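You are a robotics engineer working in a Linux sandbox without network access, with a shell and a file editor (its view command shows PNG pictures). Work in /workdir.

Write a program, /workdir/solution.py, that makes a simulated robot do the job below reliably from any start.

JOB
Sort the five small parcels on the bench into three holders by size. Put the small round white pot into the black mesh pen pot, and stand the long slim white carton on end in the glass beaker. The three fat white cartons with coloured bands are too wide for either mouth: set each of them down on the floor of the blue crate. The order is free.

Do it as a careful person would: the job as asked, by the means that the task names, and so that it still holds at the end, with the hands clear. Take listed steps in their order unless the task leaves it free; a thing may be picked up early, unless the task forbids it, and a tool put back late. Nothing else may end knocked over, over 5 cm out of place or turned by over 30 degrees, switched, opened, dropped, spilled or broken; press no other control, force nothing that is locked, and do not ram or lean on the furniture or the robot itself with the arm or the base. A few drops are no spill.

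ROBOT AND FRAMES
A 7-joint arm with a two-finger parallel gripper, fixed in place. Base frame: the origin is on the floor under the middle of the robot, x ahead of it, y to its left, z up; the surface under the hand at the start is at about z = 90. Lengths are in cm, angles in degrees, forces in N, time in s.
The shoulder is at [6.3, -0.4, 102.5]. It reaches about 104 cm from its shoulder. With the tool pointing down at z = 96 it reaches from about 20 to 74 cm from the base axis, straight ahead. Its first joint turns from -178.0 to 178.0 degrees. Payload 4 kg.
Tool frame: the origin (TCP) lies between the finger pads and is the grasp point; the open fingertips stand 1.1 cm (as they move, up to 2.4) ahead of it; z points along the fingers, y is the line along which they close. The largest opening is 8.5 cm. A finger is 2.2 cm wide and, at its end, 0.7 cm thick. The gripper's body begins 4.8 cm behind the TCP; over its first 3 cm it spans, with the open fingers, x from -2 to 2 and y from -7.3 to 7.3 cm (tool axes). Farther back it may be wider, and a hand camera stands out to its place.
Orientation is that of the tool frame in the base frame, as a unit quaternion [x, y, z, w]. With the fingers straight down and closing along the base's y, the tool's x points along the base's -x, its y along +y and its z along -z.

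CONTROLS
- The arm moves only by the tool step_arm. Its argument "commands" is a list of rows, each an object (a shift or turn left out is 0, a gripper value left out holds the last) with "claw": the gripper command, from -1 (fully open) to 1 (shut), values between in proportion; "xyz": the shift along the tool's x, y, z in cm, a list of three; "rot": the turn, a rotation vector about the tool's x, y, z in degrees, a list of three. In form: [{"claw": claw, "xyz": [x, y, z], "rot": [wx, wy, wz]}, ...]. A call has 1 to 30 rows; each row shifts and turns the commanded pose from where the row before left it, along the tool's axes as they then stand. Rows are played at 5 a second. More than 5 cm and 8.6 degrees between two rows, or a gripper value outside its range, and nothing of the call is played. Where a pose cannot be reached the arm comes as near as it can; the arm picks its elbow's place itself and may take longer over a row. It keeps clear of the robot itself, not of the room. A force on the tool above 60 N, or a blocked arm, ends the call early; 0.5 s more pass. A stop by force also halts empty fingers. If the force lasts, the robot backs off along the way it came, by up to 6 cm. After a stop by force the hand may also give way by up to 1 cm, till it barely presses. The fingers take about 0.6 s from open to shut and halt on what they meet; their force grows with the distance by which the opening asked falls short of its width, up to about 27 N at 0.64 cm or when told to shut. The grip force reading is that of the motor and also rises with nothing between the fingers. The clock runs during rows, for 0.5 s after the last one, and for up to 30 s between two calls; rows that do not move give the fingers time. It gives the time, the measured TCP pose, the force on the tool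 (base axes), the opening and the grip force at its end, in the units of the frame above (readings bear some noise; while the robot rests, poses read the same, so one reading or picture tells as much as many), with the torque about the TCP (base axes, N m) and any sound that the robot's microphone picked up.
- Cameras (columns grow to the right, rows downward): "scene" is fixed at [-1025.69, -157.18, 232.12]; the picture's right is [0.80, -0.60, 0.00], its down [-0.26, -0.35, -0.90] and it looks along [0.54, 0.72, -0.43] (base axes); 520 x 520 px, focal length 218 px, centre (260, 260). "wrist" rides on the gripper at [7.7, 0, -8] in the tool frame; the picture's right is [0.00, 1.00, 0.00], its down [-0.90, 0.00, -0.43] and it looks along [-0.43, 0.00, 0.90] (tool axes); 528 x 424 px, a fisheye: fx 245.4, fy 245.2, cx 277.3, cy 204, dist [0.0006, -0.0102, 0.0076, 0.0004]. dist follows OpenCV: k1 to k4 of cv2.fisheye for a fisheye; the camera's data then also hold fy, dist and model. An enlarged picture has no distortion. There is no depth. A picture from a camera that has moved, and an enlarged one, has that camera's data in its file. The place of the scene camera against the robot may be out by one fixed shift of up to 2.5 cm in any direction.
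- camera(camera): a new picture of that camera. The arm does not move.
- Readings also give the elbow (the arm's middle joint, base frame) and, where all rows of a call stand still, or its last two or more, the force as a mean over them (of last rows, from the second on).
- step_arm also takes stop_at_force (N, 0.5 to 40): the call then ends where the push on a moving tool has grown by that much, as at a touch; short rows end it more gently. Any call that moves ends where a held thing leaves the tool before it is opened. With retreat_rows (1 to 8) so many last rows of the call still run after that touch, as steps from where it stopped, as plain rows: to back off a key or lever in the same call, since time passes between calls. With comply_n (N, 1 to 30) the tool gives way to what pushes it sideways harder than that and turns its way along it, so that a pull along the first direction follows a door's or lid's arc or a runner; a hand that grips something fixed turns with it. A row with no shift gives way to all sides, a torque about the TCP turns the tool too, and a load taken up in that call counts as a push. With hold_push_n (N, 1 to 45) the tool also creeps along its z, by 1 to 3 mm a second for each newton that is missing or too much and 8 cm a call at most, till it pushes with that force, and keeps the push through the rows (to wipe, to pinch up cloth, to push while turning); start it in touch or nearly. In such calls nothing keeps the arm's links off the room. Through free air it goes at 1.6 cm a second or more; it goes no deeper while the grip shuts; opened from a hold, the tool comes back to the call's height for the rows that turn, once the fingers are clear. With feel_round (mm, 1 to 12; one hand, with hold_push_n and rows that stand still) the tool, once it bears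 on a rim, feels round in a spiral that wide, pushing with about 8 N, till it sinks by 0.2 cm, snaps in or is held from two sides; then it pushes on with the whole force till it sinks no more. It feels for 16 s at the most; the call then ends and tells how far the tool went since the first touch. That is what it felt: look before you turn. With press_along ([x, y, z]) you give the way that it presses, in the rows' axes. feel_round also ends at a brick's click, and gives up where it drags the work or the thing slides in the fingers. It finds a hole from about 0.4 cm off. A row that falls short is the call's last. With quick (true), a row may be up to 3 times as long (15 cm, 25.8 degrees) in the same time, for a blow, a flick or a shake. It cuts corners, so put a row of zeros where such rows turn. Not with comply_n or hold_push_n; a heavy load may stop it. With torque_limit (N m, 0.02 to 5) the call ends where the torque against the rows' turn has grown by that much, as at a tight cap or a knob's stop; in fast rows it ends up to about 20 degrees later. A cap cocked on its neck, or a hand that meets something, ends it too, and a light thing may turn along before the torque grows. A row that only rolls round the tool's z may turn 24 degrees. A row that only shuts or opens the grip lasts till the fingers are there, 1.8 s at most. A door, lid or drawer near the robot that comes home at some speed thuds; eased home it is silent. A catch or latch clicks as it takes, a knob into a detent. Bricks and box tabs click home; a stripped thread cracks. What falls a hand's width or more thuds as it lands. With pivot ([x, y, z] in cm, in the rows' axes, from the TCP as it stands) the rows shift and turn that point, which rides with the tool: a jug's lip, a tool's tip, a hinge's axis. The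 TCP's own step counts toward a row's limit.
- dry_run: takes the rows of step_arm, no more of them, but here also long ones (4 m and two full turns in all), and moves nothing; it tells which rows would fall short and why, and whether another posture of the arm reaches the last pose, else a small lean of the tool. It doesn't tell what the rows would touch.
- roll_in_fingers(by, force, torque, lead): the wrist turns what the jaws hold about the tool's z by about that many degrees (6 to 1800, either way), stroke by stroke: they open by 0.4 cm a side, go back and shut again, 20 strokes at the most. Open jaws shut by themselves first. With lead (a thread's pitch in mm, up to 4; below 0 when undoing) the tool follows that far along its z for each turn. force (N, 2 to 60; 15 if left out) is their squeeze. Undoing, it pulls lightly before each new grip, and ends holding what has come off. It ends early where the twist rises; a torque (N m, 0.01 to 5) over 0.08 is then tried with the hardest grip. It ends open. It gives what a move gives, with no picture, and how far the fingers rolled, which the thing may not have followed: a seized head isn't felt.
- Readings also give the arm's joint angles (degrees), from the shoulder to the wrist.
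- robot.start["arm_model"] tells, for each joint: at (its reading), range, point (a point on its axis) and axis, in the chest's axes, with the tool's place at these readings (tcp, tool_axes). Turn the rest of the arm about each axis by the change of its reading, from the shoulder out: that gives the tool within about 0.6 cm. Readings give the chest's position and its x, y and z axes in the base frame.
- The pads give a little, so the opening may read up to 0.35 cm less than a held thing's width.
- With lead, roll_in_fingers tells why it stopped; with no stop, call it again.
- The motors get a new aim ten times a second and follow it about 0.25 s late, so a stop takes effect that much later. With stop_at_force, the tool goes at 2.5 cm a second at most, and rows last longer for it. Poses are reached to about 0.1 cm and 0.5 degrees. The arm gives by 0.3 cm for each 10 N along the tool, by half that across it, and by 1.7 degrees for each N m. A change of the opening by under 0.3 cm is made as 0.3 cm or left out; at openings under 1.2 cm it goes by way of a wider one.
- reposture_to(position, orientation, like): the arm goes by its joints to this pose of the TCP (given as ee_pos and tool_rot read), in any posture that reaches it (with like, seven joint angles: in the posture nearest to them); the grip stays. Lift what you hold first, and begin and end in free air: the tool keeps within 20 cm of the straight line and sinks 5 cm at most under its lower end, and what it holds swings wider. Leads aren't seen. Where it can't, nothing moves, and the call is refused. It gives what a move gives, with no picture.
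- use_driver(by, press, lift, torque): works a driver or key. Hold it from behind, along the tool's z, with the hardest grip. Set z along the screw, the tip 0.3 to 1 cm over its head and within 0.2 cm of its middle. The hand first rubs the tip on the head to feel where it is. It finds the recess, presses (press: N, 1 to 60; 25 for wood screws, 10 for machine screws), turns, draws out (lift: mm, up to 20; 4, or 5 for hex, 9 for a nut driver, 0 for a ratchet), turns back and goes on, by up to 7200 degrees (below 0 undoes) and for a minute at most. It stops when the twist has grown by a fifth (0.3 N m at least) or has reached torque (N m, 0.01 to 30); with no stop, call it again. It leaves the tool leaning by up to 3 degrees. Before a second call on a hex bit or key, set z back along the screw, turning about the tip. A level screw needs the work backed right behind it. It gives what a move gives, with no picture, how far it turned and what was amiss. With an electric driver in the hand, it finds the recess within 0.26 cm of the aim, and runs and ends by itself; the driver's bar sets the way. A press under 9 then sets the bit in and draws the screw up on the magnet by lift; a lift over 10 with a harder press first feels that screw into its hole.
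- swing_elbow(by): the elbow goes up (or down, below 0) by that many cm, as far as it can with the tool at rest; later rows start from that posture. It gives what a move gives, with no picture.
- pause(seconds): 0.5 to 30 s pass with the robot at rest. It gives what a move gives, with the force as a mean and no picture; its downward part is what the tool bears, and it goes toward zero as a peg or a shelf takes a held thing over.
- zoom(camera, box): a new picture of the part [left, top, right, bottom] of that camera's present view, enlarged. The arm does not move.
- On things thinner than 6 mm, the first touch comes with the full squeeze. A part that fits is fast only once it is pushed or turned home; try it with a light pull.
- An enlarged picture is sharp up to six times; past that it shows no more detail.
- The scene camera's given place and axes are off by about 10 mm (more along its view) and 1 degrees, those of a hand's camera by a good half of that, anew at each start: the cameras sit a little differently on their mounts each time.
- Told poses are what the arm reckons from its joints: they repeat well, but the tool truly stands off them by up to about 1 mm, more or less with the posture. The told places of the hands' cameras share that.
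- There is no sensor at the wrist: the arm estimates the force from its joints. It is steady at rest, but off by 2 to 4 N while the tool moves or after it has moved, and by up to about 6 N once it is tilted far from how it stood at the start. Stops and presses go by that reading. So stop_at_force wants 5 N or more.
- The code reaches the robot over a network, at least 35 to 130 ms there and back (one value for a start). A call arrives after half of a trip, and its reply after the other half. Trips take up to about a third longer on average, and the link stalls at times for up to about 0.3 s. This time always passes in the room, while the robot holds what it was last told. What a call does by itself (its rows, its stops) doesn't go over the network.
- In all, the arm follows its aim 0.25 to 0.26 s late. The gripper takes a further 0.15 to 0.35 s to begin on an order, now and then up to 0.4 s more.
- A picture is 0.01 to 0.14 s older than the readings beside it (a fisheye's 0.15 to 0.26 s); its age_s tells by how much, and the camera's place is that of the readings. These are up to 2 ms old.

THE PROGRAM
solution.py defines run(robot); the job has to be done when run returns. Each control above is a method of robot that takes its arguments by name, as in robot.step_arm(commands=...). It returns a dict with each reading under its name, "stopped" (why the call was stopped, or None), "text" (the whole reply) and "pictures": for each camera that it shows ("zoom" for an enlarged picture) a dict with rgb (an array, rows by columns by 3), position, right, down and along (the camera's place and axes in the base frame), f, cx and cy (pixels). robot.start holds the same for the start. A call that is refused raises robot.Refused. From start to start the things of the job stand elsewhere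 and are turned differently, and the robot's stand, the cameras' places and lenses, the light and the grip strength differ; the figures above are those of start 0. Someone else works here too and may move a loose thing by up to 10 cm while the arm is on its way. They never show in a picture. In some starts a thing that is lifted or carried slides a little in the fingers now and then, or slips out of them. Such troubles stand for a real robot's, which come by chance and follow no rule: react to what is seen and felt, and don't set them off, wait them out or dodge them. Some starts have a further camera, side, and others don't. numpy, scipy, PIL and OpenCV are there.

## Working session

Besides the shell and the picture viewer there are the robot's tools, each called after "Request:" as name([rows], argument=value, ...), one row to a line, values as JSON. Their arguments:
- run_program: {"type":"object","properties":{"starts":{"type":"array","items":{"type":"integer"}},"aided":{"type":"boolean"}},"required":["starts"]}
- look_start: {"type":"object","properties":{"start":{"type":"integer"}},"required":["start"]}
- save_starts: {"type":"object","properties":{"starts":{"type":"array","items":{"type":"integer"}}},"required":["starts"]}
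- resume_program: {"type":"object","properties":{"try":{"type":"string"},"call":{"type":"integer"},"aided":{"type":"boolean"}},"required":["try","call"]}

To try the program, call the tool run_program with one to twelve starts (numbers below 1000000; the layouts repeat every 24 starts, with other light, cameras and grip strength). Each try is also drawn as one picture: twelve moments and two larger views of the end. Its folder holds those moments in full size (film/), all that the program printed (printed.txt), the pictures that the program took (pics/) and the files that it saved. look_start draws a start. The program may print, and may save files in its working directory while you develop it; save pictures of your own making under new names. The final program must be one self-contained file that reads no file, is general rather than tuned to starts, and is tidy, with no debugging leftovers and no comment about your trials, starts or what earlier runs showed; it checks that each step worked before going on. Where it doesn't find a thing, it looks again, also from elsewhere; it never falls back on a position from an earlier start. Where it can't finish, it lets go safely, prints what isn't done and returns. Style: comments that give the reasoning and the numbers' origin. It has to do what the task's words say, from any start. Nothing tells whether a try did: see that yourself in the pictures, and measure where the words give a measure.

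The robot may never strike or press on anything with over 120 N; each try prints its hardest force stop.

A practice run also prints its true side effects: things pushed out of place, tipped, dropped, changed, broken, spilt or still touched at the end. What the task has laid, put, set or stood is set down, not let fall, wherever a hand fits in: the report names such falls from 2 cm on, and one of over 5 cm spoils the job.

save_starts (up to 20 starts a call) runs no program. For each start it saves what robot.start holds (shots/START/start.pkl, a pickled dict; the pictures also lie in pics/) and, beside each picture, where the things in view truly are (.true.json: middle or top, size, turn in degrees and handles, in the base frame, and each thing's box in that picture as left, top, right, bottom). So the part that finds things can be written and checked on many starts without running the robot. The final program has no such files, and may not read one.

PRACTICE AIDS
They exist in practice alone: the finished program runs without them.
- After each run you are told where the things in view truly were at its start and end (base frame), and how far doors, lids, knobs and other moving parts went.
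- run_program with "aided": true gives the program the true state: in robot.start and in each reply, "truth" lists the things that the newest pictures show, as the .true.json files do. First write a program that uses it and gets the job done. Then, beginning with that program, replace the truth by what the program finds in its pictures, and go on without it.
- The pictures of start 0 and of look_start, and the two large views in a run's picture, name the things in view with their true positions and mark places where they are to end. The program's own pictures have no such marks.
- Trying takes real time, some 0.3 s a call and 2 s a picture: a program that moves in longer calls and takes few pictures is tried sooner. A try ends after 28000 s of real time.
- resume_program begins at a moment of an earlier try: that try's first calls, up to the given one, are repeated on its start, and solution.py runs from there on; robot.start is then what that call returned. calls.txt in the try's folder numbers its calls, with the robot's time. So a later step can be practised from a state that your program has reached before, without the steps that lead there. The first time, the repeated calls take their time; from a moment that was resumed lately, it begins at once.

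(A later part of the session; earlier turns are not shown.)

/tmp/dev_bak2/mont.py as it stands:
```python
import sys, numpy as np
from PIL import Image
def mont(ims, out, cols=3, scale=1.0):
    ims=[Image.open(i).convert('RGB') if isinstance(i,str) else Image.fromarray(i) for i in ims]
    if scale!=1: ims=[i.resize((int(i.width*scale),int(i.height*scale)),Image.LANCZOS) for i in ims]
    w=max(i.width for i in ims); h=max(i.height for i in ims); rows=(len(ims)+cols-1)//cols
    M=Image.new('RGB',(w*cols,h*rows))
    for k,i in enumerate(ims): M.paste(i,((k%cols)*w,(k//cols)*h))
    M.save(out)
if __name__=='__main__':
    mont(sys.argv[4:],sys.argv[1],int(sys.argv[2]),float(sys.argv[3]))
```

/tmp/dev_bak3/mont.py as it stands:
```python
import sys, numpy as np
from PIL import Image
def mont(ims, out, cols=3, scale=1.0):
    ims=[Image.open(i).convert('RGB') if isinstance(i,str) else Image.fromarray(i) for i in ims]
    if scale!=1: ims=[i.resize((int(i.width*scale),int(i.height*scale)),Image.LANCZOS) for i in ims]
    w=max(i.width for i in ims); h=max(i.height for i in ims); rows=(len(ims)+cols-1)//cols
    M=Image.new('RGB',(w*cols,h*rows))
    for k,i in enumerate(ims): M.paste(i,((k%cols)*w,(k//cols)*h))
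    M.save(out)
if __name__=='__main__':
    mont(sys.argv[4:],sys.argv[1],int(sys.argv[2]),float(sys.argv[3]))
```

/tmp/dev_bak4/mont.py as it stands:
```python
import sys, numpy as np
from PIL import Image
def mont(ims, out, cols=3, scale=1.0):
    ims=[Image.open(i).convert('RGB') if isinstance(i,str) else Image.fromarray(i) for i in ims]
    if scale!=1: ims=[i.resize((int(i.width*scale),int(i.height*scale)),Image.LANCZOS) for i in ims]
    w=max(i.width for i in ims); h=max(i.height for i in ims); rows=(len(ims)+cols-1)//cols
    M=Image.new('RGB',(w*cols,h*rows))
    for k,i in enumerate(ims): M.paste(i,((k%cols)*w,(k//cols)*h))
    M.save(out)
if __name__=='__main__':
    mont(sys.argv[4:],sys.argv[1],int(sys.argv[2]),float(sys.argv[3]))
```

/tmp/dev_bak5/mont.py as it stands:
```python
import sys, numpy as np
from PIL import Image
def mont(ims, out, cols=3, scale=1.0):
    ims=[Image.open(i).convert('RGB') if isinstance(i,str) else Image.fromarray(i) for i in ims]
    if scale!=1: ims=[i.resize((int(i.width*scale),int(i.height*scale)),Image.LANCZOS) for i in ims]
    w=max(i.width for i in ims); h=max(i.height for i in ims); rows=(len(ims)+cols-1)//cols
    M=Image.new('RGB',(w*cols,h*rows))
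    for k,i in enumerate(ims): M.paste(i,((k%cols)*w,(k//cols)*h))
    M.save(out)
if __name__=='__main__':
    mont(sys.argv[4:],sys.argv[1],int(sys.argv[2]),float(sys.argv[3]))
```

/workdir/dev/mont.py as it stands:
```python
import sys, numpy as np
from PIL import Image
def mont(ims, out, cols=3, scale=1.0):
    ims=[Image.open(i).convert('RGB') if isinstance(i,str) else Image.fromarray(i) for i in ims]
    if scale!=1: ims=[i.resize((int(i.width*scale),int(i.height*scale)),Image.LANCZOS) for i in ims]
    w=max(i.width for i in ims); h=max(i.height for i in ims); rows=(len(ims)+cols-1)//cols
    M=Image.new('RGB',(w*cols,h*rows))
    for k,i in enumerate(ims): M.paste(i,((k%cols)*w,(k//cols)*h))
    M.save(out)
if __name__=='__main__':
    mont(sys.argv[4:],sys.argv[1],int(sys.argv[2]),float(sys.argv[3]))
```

View /tmp/mend.png

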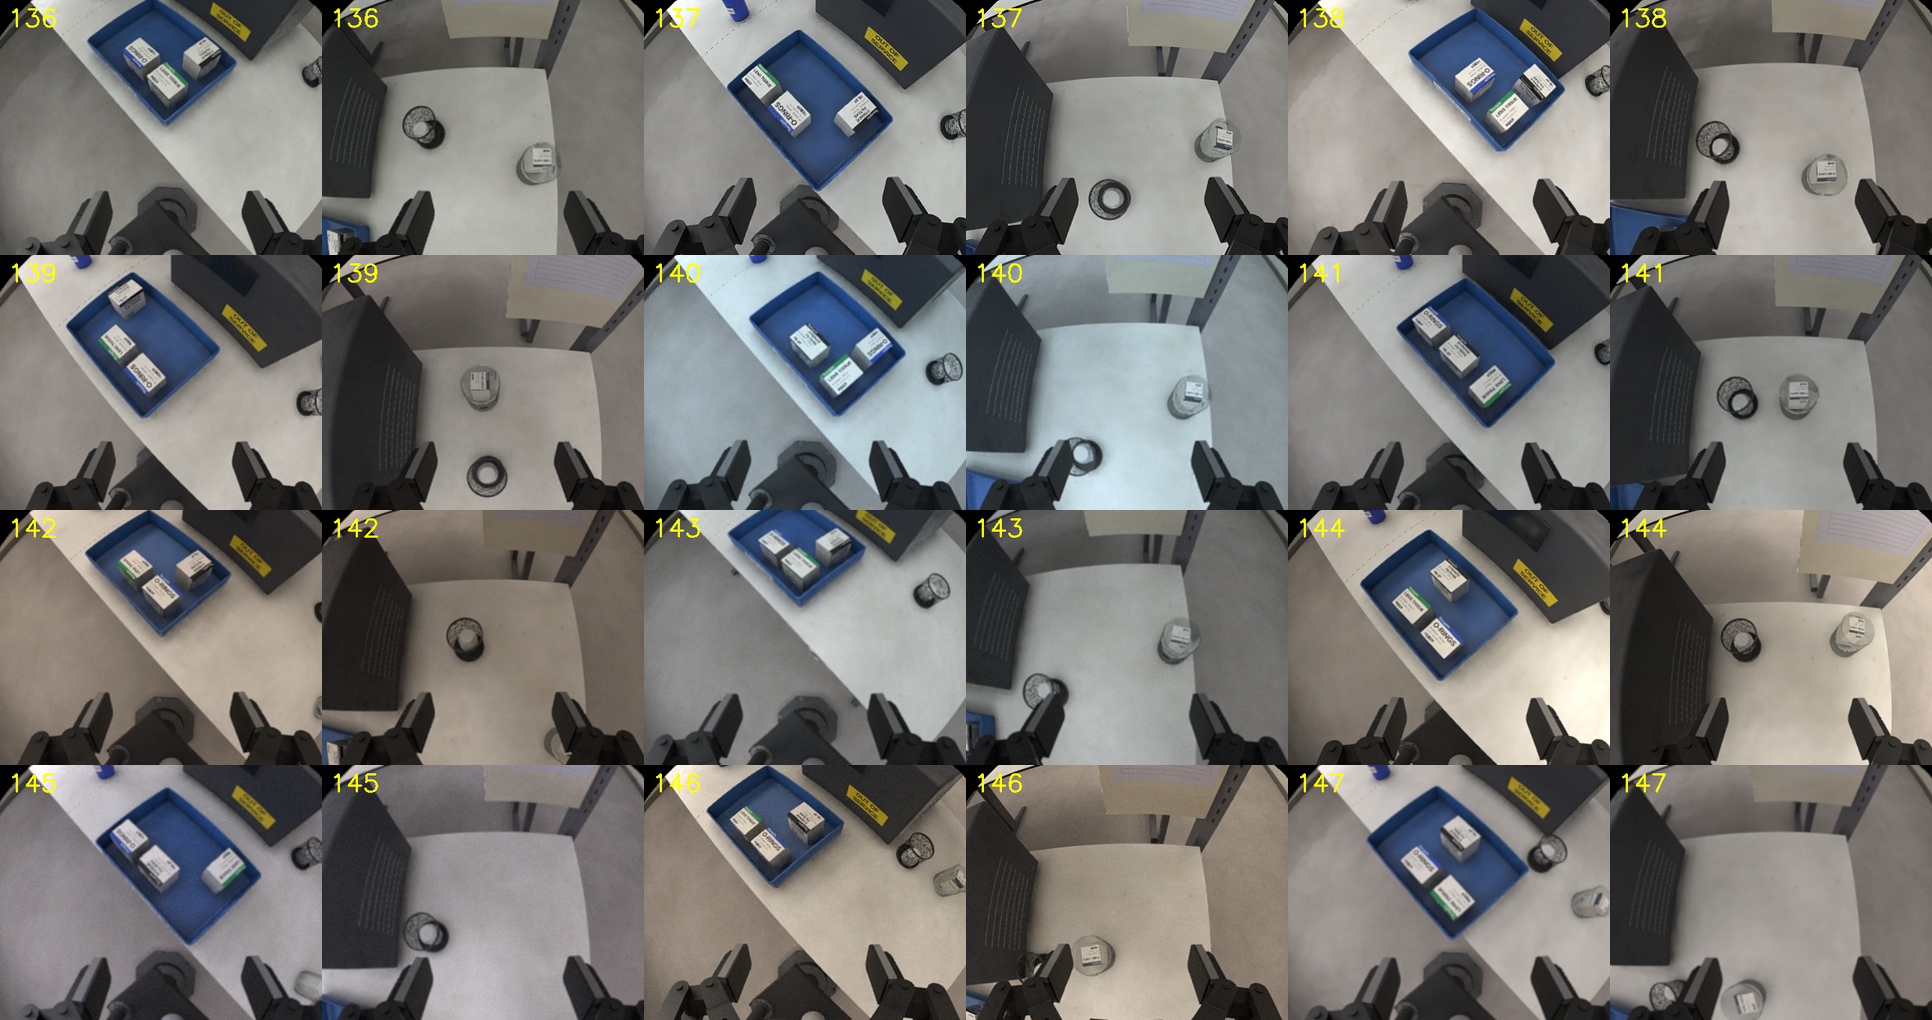

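Request:
run_program(starts=[148,149,150,151,152,153,154,155,156,157,158,159])

```text
start 148: the program ran to its end; ended at 516 s after 339 calls; force stops 0; side effects: none; picture: runs/028_start148/film.png
truly, at the start (base frame, cm): weighing pot middle [65.0, -8.2, 92.6], turned -178.0 degrees; pen pot middle [85.1, 5.2, 94.9], turned 53.0 degrees; tube cap box middle [25.0, -23.8, 92.0], turned -16.0 degrees; beaker middle [81.7, -7.6, 95.5], turned -106.0 degrees; sealing ring box middle [54.1, 9.4, 94.2], turned 122.0 degrees; incoming sample crate top [38.0, 38.7, 90.5], turned 0.0 degrees; lens tissue box middle [24.0, 8.7, 94.2], turned 118.0 degrees; syringe filter box middle [43.0, -6.8, 94.2], turned 51.0 degrees
truly, at the end (base frame, cm): weighing pot middle [85.5, 5.0, 93.0], turned -171.0 degrees; pen pot middle [85.0, 4.9, 94.9], turned 53.0 degrees; tube cap box middle [82.3, -7.7, 95.4], turned -9.0 degrees; beaker middle [81.7, -7.6, 95.5], turned -106.0 degrees; sealing ring box middle [32.5, 39.0, 94.7], turned -90.0 degrees; incoming sample crate top [38.0, 38.7, 90.5], turned 0.0 degrees; lens tissue box middle [32.5, 49.8, 94.7], turned -91.0 degrees; syringe filter box middle [43.9, 27.9, 94.7], turned 0.0 degrees
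Trying again: the third fat carton slipped out.
Trying again: the third fat carton slipped out.
Trying again: the first fat carton slipped out.
Trying again: the pot slipped out.
Trying again: the pot slipped out.
Trying again: the slim carton slipped out.
All five parcels are sorted.

start 149: the program ran to its end; ended at 289 s after 175 calls; force stops 0; side effects: none; picture: runs/028_start149/film.png
truly, at the start (base frame, cm): weighing pot middle [54.9, 5.8, 92.6], turned 46.0 degrees; pen pot middle [85.7, 2.4, 94.9], turned -157.0 degrees; tube cap box middle [55.4, -8.0, 92.0], turned -65.0 degrees; beaker middle [70.9, 3.3, 95.5], turned -37.0 degrees; sealing ring box middle [47.7, 26.3, 94.2], turned -124.0 degrees; incoming sample crate top [43.0, 51.7, 90.5], turned 0.0 degrees; lens tissue box middle [32.6, 19.2, 94.2], turned -152.0 degrees; syringe filter box middle [34.4, -1.7, 94.2], turned 47.0 degrees
truly, at the end (base frame, cm): weighing pot middle [86.1, 2.3, 93.0], turned 45.0 degrees; pen pot middle [85.7, 2.3, 94.9], turned -157.0 degrees; tube cap box middle [70.6, 3.5, 95.4], turned 93.0 degrees; beaker middle [70.9, 3.3, 95.5], turned -37.0 degrees; sealing ring box middle [37.0, 52.0, 94.7], turned -89.0 degrees; incoming sample crate top [43.0, 51.7, 90.5], turned 0.0 degrees; lens tissue box middle [37.0, 41.2, 94.7], turned -89.0 degrees; syringe filter box middle [48.8, 40.9, 94.7], turned 1.0 degrees
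All five parcels are sorted.

start 150: the program ran to its end; ended at 271 s after 176 calls; force stops 0; side effects: none; picture: runs/028_start150/film.png
truly, at the start (base frame, cm): weighing pot middle [49.1, 38.8, 92.6], turned 3.0 degrees; pen pot middle [59.1, 21.7, 94.9], turned -127.0 degrees; tube cap box middle [36.0, -3.8, 92.0], turned 62.0 degrees; beaker middle [69.2, -5.6, 95.5], turned 12.0 degrees; sealing ring box middle [61.1, 38.0, 94.2], turned -57.0 degrees; incoming sample crate top [48.0, 62.6, 90.5], turned 0.0 degrees; lens tissue box middle [32.2, 22.7, 94.2], turned -89.0 degrees; syringe filter box middle [43.8, 22.7, 94.2], turned -87.0 degrees
truly, at the end (base frame, cm): weighing pot middle [59.2, 22.0, 93.0], turned -25.0 degrees; pen pot middle [59.0, 21.9, 94.9], turned -126.0 degrees; tube cap box middle [68.9, -6.6, 95.4], turned -7.0 degrees; beaker middle [69.2, -5.6, 95.5], turned 12.0 degrees; sealing ring box middle [54.0, 52.7, 94.7], turned -45.0 degrees; incoming sample crate top [48.0, 62.6, 90.5], turned 0.0 degrees; lens tissue box middle [42.3, 63.3, 94.7], turned -90.0 degrees; syringe filter box middle [42.1, 52.5, 94.7], turned -89.0 degrees
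All five parcels are sorted.

start 151: the program ran to its end; ended at 309 s after 181 calls; force stops 0; side effects: none; picture: runs/028_start151/film.png
truly, at the start (base frame, cm): weighing pot middle [44.5, -3.3, 92.6], turned 43.0 degrees; pen pot middle [68.3, 9.5, 94.9], turned -49.0 degrees; tube cap box middle [63.8, -8.9, 92.0], turned -33.0 degrees; beaker middle [87.1, -17.6, 95.5], turned -23.0 degrees; sealing ring box middle [41.6, 7.4, 94.2], turned -97.0 degrees; incoming sample crate top [43.8, 35.0, 90.5], turned 0.0 degrees; lens tissue box middle [29.6, 9.8, 94.2], turned 124.0 degrees; syringe filter box middle [28.7, -10.6, 94.2], turned 124.0 degrees; incoming sample crate middle [43.8, 35.0, 93.5], turned -90.0 degrees
truly, at the end (base frame, cm): weighing pot middle [68.6, 9.3, 93.0], turned 55.0 degrees; pen pot middle [68.3, 9.4, 94.9], turned -48.0 degrees; tube cap box middle [87.6, -17.7, 95.4], turned 77.0 degrees; beaker middle [87.1, -17.6, 95.5], turned -23.0 degrees; sealing ring box middle [38.0, 24.5, 94.7], turned -180.0 degrees; incoming sample crate top [43.8, 35.0, 90.5], turned 0.0 degrees; lens tissue box middle [38.1, 45.9, 94.7], turned -90.0 degrees; syringe filter box middle [37.9, 35.4, 94.7], turned -90.0 degrees
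All five parcels are sorted.

start 152: the program ran to its end; ended at 359 s after 216 calls; force stops 0; side effects: none; picture: runs/028_start152/film.png
truly, at the start (base frame, cm): weighing pot middle [51.0, -7.6, 92.6], turned -165.0 degrees; pen pot middle [90.7, -16.5, 94.9], turned -145.0 degrees; tube cap box middle [45.8, -20.7, 92.0], turned -135.0 degrees; beaker middle [64.3, -10.3, 95.5], turned 105.0 degrees; sealing ring box middle [51.8, 9.4, 94.2], turned -52.0 degrees; incoming sample crate top [43.0, 34.2, 90.5], turned 0.0 degrees; lens tissue box middle [28.4, 9.0, 94.2], turned -22.0 degrees; syringe filter box middle [35.1, -17.2, 94.2], turned 106.0 degrees
truly, at the end (base frame, cm): weighing pot middle [90.2, -17.1, 93.0], turned -71.0 degrees; pen pot middle [90.7, -16.5, 94.9], turned -145.0 degrees; tube cap box middle [64.2, -10.3, 95.4], turned 160.0 degrees; beaker middle [64.3, -10.3, 95.5], turned 105.0 degrees; sealing ring box middle [49.7, 32.2, 94.7], turned -2.0 degrees; incoming sample crate top [43.0, 34.2, 90.5], turned 0.0 degrees; lens tissue box middle [37.3, 45.0, 94.7], turned 89.0 degrees; syringe filter box middle [37.4, 23.3, 94.7], turned -180.0 degrees
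Trying again: the first fat carton is not where it was.
Trying again: the second fat carton slipped out.
All five parcels are sorted.

start 153: the program ran to its end; ended at 350 s after 221 calls; force stops 0; side effects: none; picture: runs/028_start153/film.png
truly, at the start (base frame, cm): weighing pot middle [58.4, 8.2, 92.6], turned -117.0 degrees; pen pot middle [60.4, -5.6, 94.9], turned 124.0 degrees; tube cap box middle [48.2, -12.6, 92.0], turned 178.0 degrees; beaker middle [89.0, 7.0, 95.5], turned 82.0 degrees; sealing ring box middle [59.1, 20.2, 94.2], turned 105.0 degrees; incoming sample crate top [46.0, 45.0, 90.5], turned 0.0 degrees; lens tissue box middle [29.2, 17.7, 94.2], turned 137.0 degrees; syringe filter box middle [46.6, 12.6, 94.2], turned -98.0 degrees; incoming sample crate middle [46.0, 45.0, 93.5], turned -90.0 degrees
truly, at the end (base frame, cm): weighing pot middle [60.9, -5.6, 93.0], turned -144.0 degrees; pen pot middle [60.4, -5.6, 94.9], turned 124.0 degrees; tube cap box middle [89.2, 6.9, 95.4], turned -90.0 degrees; beaker middle [89.0, 7.0, 95.5], turned 82.0 degrees; sealing ring box middle [51.9, 34.1, 94.7], turned 0.0 degrees; incoming sample crate top [46.0, 45.0, 90.5], turned 0.0 degrees; lens tissue box middle [40.3, 33.8, 94.7], turned -90.0 degrees; syringe filter box middle [40.3, 45.0, 94.7], turned -90.0 degrees
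Trying again: the third fat carton slipped out.
Trying again: the second fat carton is not where it was.
All five parcels are sorted.

start 154: the program ran to its end; ended at 301 s after 188 calls; force stops 0; side effects: none; picture: runs/028_start154/film.png
truly, at the start (base frame, cm): weighing pot middle [61.0, -8.9, 92.6], turned -63.0 degrees; pen pot middle [82.7, 16.3, 94.9], turned 88.0 degrees; tube cap box middle [61.2, -18.8, 92.0], turned 22.0 degrees; beaker middle [76.9, -17.8, 95.5], turned -53.0 degrees; sealing ring box middle [49.5, 11.0, 94.2], turned 103.0 degrees; incoming sample crate top [43.0, 36.4, 90.5], turned 0.0 degrees; lens tissue box middle [39.1, 11.7, 94.2], turned -13.0 degrees; syringe filter box middle [42.3, -2.4, 94.2], turned 2.0 degrees
truly, at the end (base frame, cm): weighing pot middle [83.4, 16.4, 93.0], turned -35.0 degrees; pen pot middle [82.7, 16.3, 94.9], turned 88.0 degrees; tube cap box middle [76.6, -17.8, 95.4], turned -99.0 degrees; beaker middle [76.9, -17.8, 95.5], turned -53.0 degrees; sealing ring box middle [49.1, 25.6, 94.7], turned 0.0 degrees; incoming sample crate top [43.0, 36.4, 90.5], turned 0.0 degrees; lens tissue box middle [37.3, 47.3, 94.7], turned 90.0 degrees; syringe filter box middle [37.3, 25.6, 94.7], turned 1.0 degrees
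Trying again: the first fat carton is not where it was.
All five parcels are sorted.

start 155: the program ran to its end; ended at 289 s after 176 calls; force stops 0; side effects: none; picture: runs/028_start155/film.png
truly, at the start (base frame, cm): weighing pot middle [51.6, 9.5, 92.6], turned 1.0 degrees; pen pot middle [90.2, -3.2, 94.9], turned 56.0 degrees; tube cap box middle [57.3, -9.7, 92.0], turned 130.0 degrees; beaker middle [76.2, 3.1, 95.5], turned -166.0 degrees; sealing ring box middle [62.0, 10.7, 94.2], turned -90.0 degrees; incoming sample crate top [53.0, 38.7, 90.5], turned 0.0 degrees; lens tissue box middle [43.0, 14.3, 94.2], turned -86.0 degrees; syringe filter box middle [41.5, -8.6, 94.2], turned -35.0 degrees
truly, at the end (base frame, cm): weighing pot middle [90.6, -3.2, 93.0], turned -101.0 degrees; pen pot middle [90.1, -3.1, 94.9], turned 56.0 degrees; tube cap box middle [76.8, 3.2, 95.4], turned -83.0 degrees; beaker middle [76.2, 3.1, 95.5], turned -166.0 degrees; sealing ring box middle [59.0, 27.9, 94.7], turned -180.0 degrees; lens tissue box middle [47.5, 27.5, 94.7], turned 180.0 degrees; syringe filter box middle [47.7, 38.3, 94.7], turned 0.0 degrees
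All five parcels are sorted.

start 156: the program ran to its end; ended at 319 s after 202 calls; force stops 0; side effects: none; picture: runs/028_start156/film.png
truly, at the start (base frame, cm): weighing pot middle [76.4, -0.3, 92.6], turned -17.0 degrees; pen pot middle [88.0, 1.6, 94.9], turned -154.0 degrees; tube cap box middle [68.9, 4.7, 92.0], turned -179.0 degrees; beaker middle [74.4, -11.7, 95.5], turned 42.0 degrees; sealing ring box middle [58.8, 20.6, 94.2], turned -28.0 degrees; incoming sample crate top [52.0, 45.0, 90.5], turned 0.0 degrees; lens tissue box middle [34.3, 18.3, 94.2], turned 9.0 degrees; syringe filter box middle [35.7, -3.8, 94.2], turned -28.0 degrees; incoming sample crate middle [52.0, 45.0, 93.5], turned -90.0 degrees
truly, at the end (base frame, cm): weighing pot middle [88.0, 2.1, 93.0], turned -15.0 degrees; pen pot middle [88.0, 1.7, 94.9], turned -153.0 degrees; tube cap box middle [74.9, -11.9, 95.4], turned -102.0 degrees; beaker middle [74.4, -11.7, 95.5], turned 42.0 degrees; sealing ring box middle [46.3, 34.1, 94.7], turned 0.0 degrees; incoming sample crate top [52.0, 45.0, 90.5], turned 0.0 degrees; lens tissue box middle [46.3, 45.0, 94.7], turned 91.0 degrees; syringe filter box middle [57.7, 34.1, 94.7], turned 0.0 degrees
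All five parcels are sorted.

start 157: the program ran to its end; ended at 281 s after 175 calls; force stops 0; side effects: none; picture: runs/028_start157/film.png
truly, at the start (base frame, cm): weighing pot middle [70.4, 8.1, 92.6], turned 41.0 degrees; pen pot middle [85.9, -2.0, 94.9], turned 85.0 degrees; tube cap box middle [55.3, 5.5, 92.0], turned 180.0 degrees; beaker middle [60.6, -6.3, 95.5], turned -16.0 degrees; sealing ring box middle [53.6, 16.9, 94.2], turned 178.0 degrees; incoming sample crate top [48.0, 44.5, 90.5], turned 0.0 degrees; lens tissue box middle [39.0, 11.5, 94.2], turned -49.0 degrees; syringe filter box middle [45.1, -8.0, 94.2], turned -100.0 degrees; incoming sample crate middle [48.0, 44.5, 93.5], turned -90.0 degrees
truly, at the end (base frame, cm): weighing pot middle [86.3, -2.2, 93.0], turned 45.0 degrees; pen pot middle [85.8, -2.2, 94.9], turned 85.0 degrees; tube cap box middle [60.5, -6.1, 95.4], turned -9.0 degrees; beaker middle [60.6, -6.3, 95.5], turned -16.0 degrees; sealing ring box middle [53.8, 34.0, 94.7], turned -180.0 degrees; lens tissue box middle [42.2, 44.8, 94.7], turned 90.0 degrees; syringe filter box middle [41.9, 34.0, 94.7], turned 0.0 degrees
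All five parcels are sorted.

start 158: the program ran to its end; ended at 289 s after 177 calls; force stops 0; side effects: none; picture: runs/028_start158/film.png
truly, at the start (base frame, cm): weighing pot middle [65.9, 4.8, 92.6], turned -86.0 degrees; pen pot middle [84.1, 7.3, 94.9], turned -2.0 degrees; tube cap box middle [58.3, -0.2, 92.0], turned 17.0 degrees; beaker middle [85.7, -13.6, 95.5], turned -103.0 degrees; sealing ring box middle [49.4, 24.3, 94.2], turned 159.0 degrees; incoming sample crate top [48.0, 48.7, 90.5], turned 0.0 degrees; lens tissue box middle [37.9, 21.2, 94.2], turned 161.0 degrees; syringe filter box middle [34.3, -14.3, 94.2], turned -63.0 degrees
truly, at the end (base frame, cm): weighing pot middle [83.9, 7.5, 93.0], turned -71.0 degrees; pen pot middle [84.1, 7.3, 94.9], turned -2.0 degrees; tube cap box middle [85.8, -13.2, 95.4], turned 84.0 degrees; beaker middle [85.7, -13.6, 95.5], turned -103.0 degrees; sealing ring box middle [42.4, 49.0, 94.7], turned -90.0 degrees; incoming sample crate top [48.0, 48.7, 90.5], turned 0.0 degrees; lens tissue box middle [54.0, 38.5, 94.7], turned -180.0 degrees; syringe filter box middle [42.3, 38.5, 94.7], turned 90.0 degrees
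All five parcels are sorted.

start 159: the program ran to its end; ended at 330 s after 199 calls; force stops 0; side effects: none; picture: runs/028_start159/film.png
truly, at the start (base frame, cm): weighing pot middle [57.3, -7.3, 92.6], turned 88.0 degrees; pen pot middle [65.6, 23.6, 94.9], turned -166.0 degrees; tube cap box middle [43.4, -0.6, 92.0], turned -92.0 degrees; beaker middle [46.7, -9.8, 95.5], turned 168.0 degrees; sealing ring box middle [53.9, 20.1, 94.2], turned -39.0 degrees; incoming sample crate top [42.7, 50.0, 90.5], turned 0.0 degrees; lens tissue box middle [39.6, 23.2, 94.2], turned -141.0 degrees; syringe filter box middle [47.1, 7.8, 94.2], turned -10.0 degrees
truly, at the end (base frame, cm): weighing pot middle [65.9, 23.7, 93.0], turned 119.0 degrees; pen pot middle [65.6, 23.6, 94.9], turned -166.0 degrees; tube cap box middle [46.7, -10.0, 95.4], turned 149.0 degrees; beaker middle [46.7, -9.8, 95.5], turned 168.0 degrees; sealing ring box middle [36.5, 39.3, 94.7], turned 90.0 degrees; incoming sample crate top [42.7, 50.0, 90.5], turned 0.0 degrees; lens tissue box middle [36.6, 49.9, 94.7], turned -90.0 degrees; syringe filter box middle [48.5, 39.6, 94.7], turned 0.0 degrees
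All five parcels are sorted.
```

```bash
cd /workdir; python3 - <<'E'
import glob,json,sys
sys.path.insert(0,'dev')
from mont import mont
import cv2
ims=[]
for s in range(148,160):
    fs=sorted(glob.glob(f'runs/028_start{s}/pics/*wrist.png'))
    for f in (fs[-5],fs[-4]):
        im=cv2.imread(f)[...,::-1].copy()[:340,50:480].copy()
        cv2.putText(im,str(s),(10,35),0,1.1,(255,255,0),2); ims.append(im)
mont(ims,'/tmp/mend2.png',6,.75)
E
cmp solution.py runs/028_start159/solution.py && cmp solution.py runs/027_start136/solution.py && echo identical
grep -n -E "open\(|pickle|truth|np\.load|imread|imwrite" solution.py; grep -n -i -E "#.*(start [0-9]|trial|earlier run|tried in)" solution.py
grep -c "slipped out" runs/02[78]_start*/printed.txt | grep -v ":0"; cat runs/02[78]_start*/printed.txt | sort | uniq -c
```

```text
identical
runs/027_start139/printed.txt:6
runs/027_start142/printed.txt:2
runs/028_start148/printed.txt:6
runs/028_start152/printed.txt:1
runs/028_start153/printed.txt:1
     24 All five parcels are sorted.
      3 Trying again: the first fat carton is not where it was.
      1 Trying again: the first fat carton slipped out.
      1 Trying again: the pot is not where it was.
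      4 Trying again: the pot slipped out.
      1 Trying again: the second fat carton is not where it was.
      6 Trying again: the second fat carton slipped out.
      2 Trying again: the slim carton slipped out.
      1 Trying again: the third fat carton is not where it was.
      3 Trying again: the third fat carton slipped out.
```

View /tmp/mend2.png

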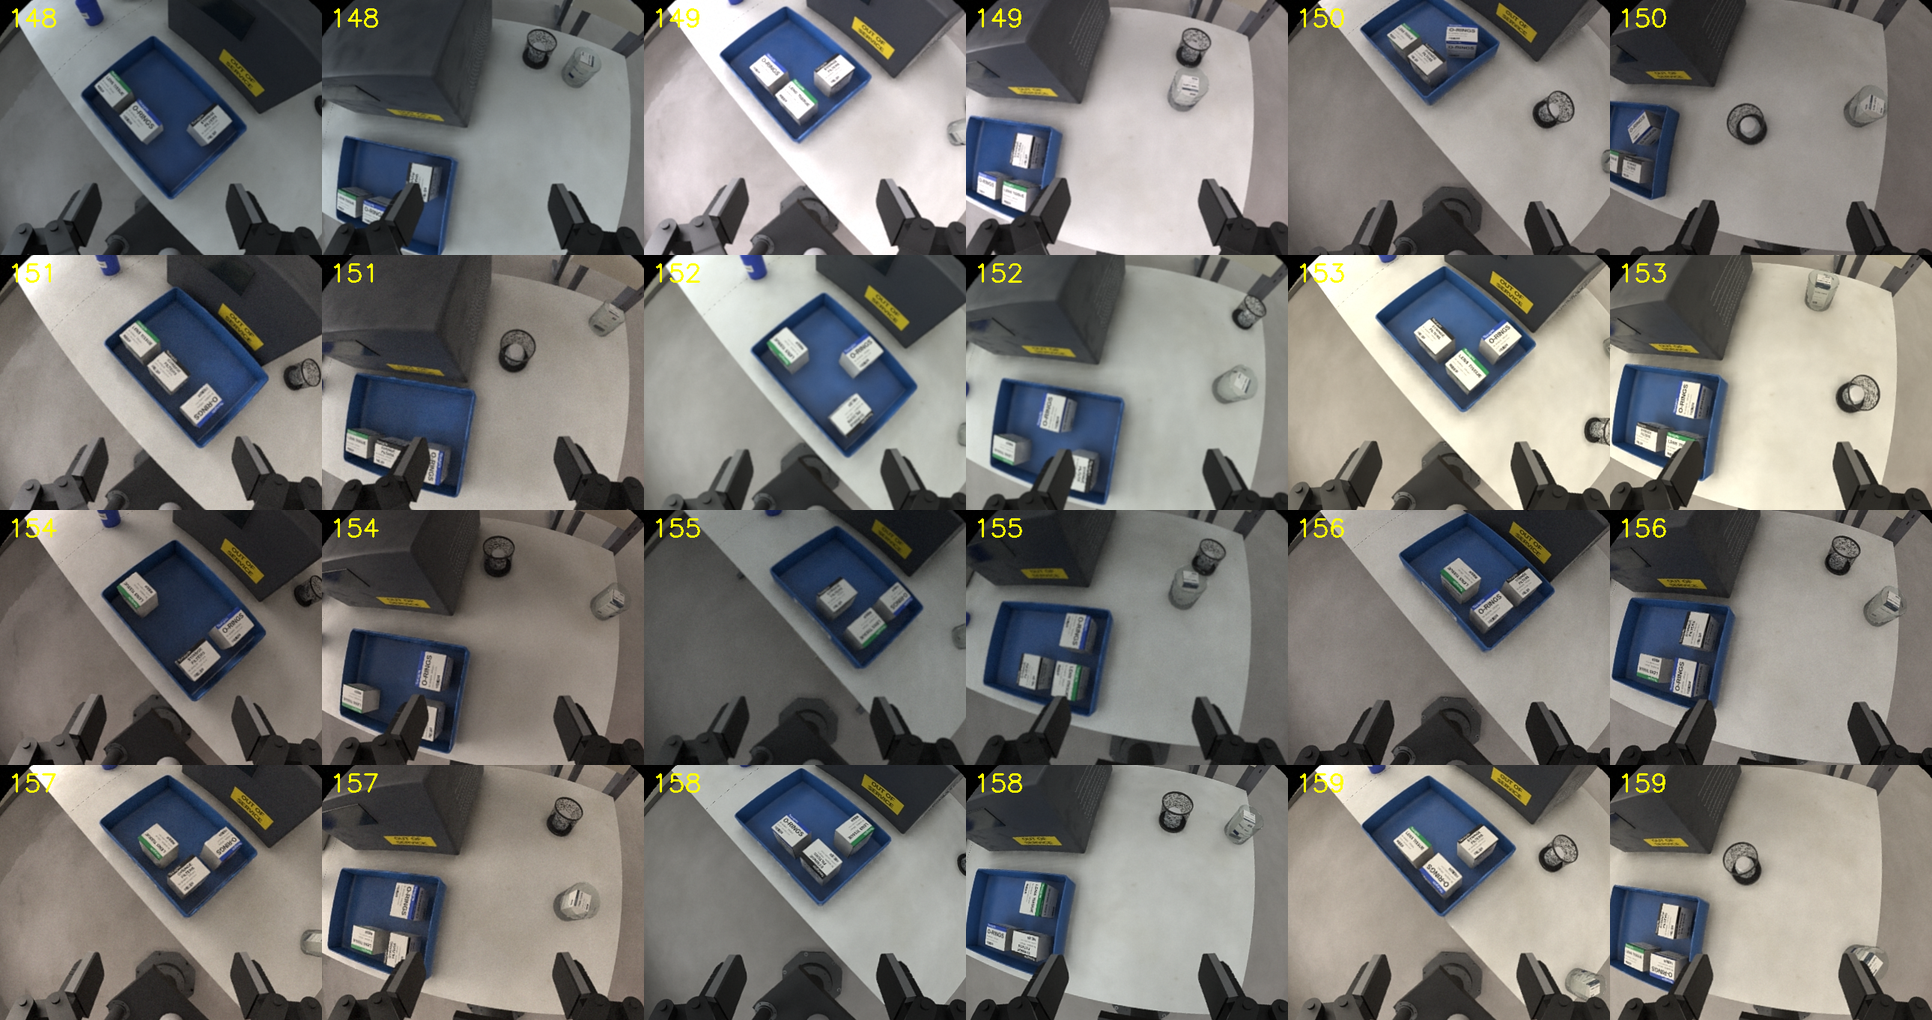

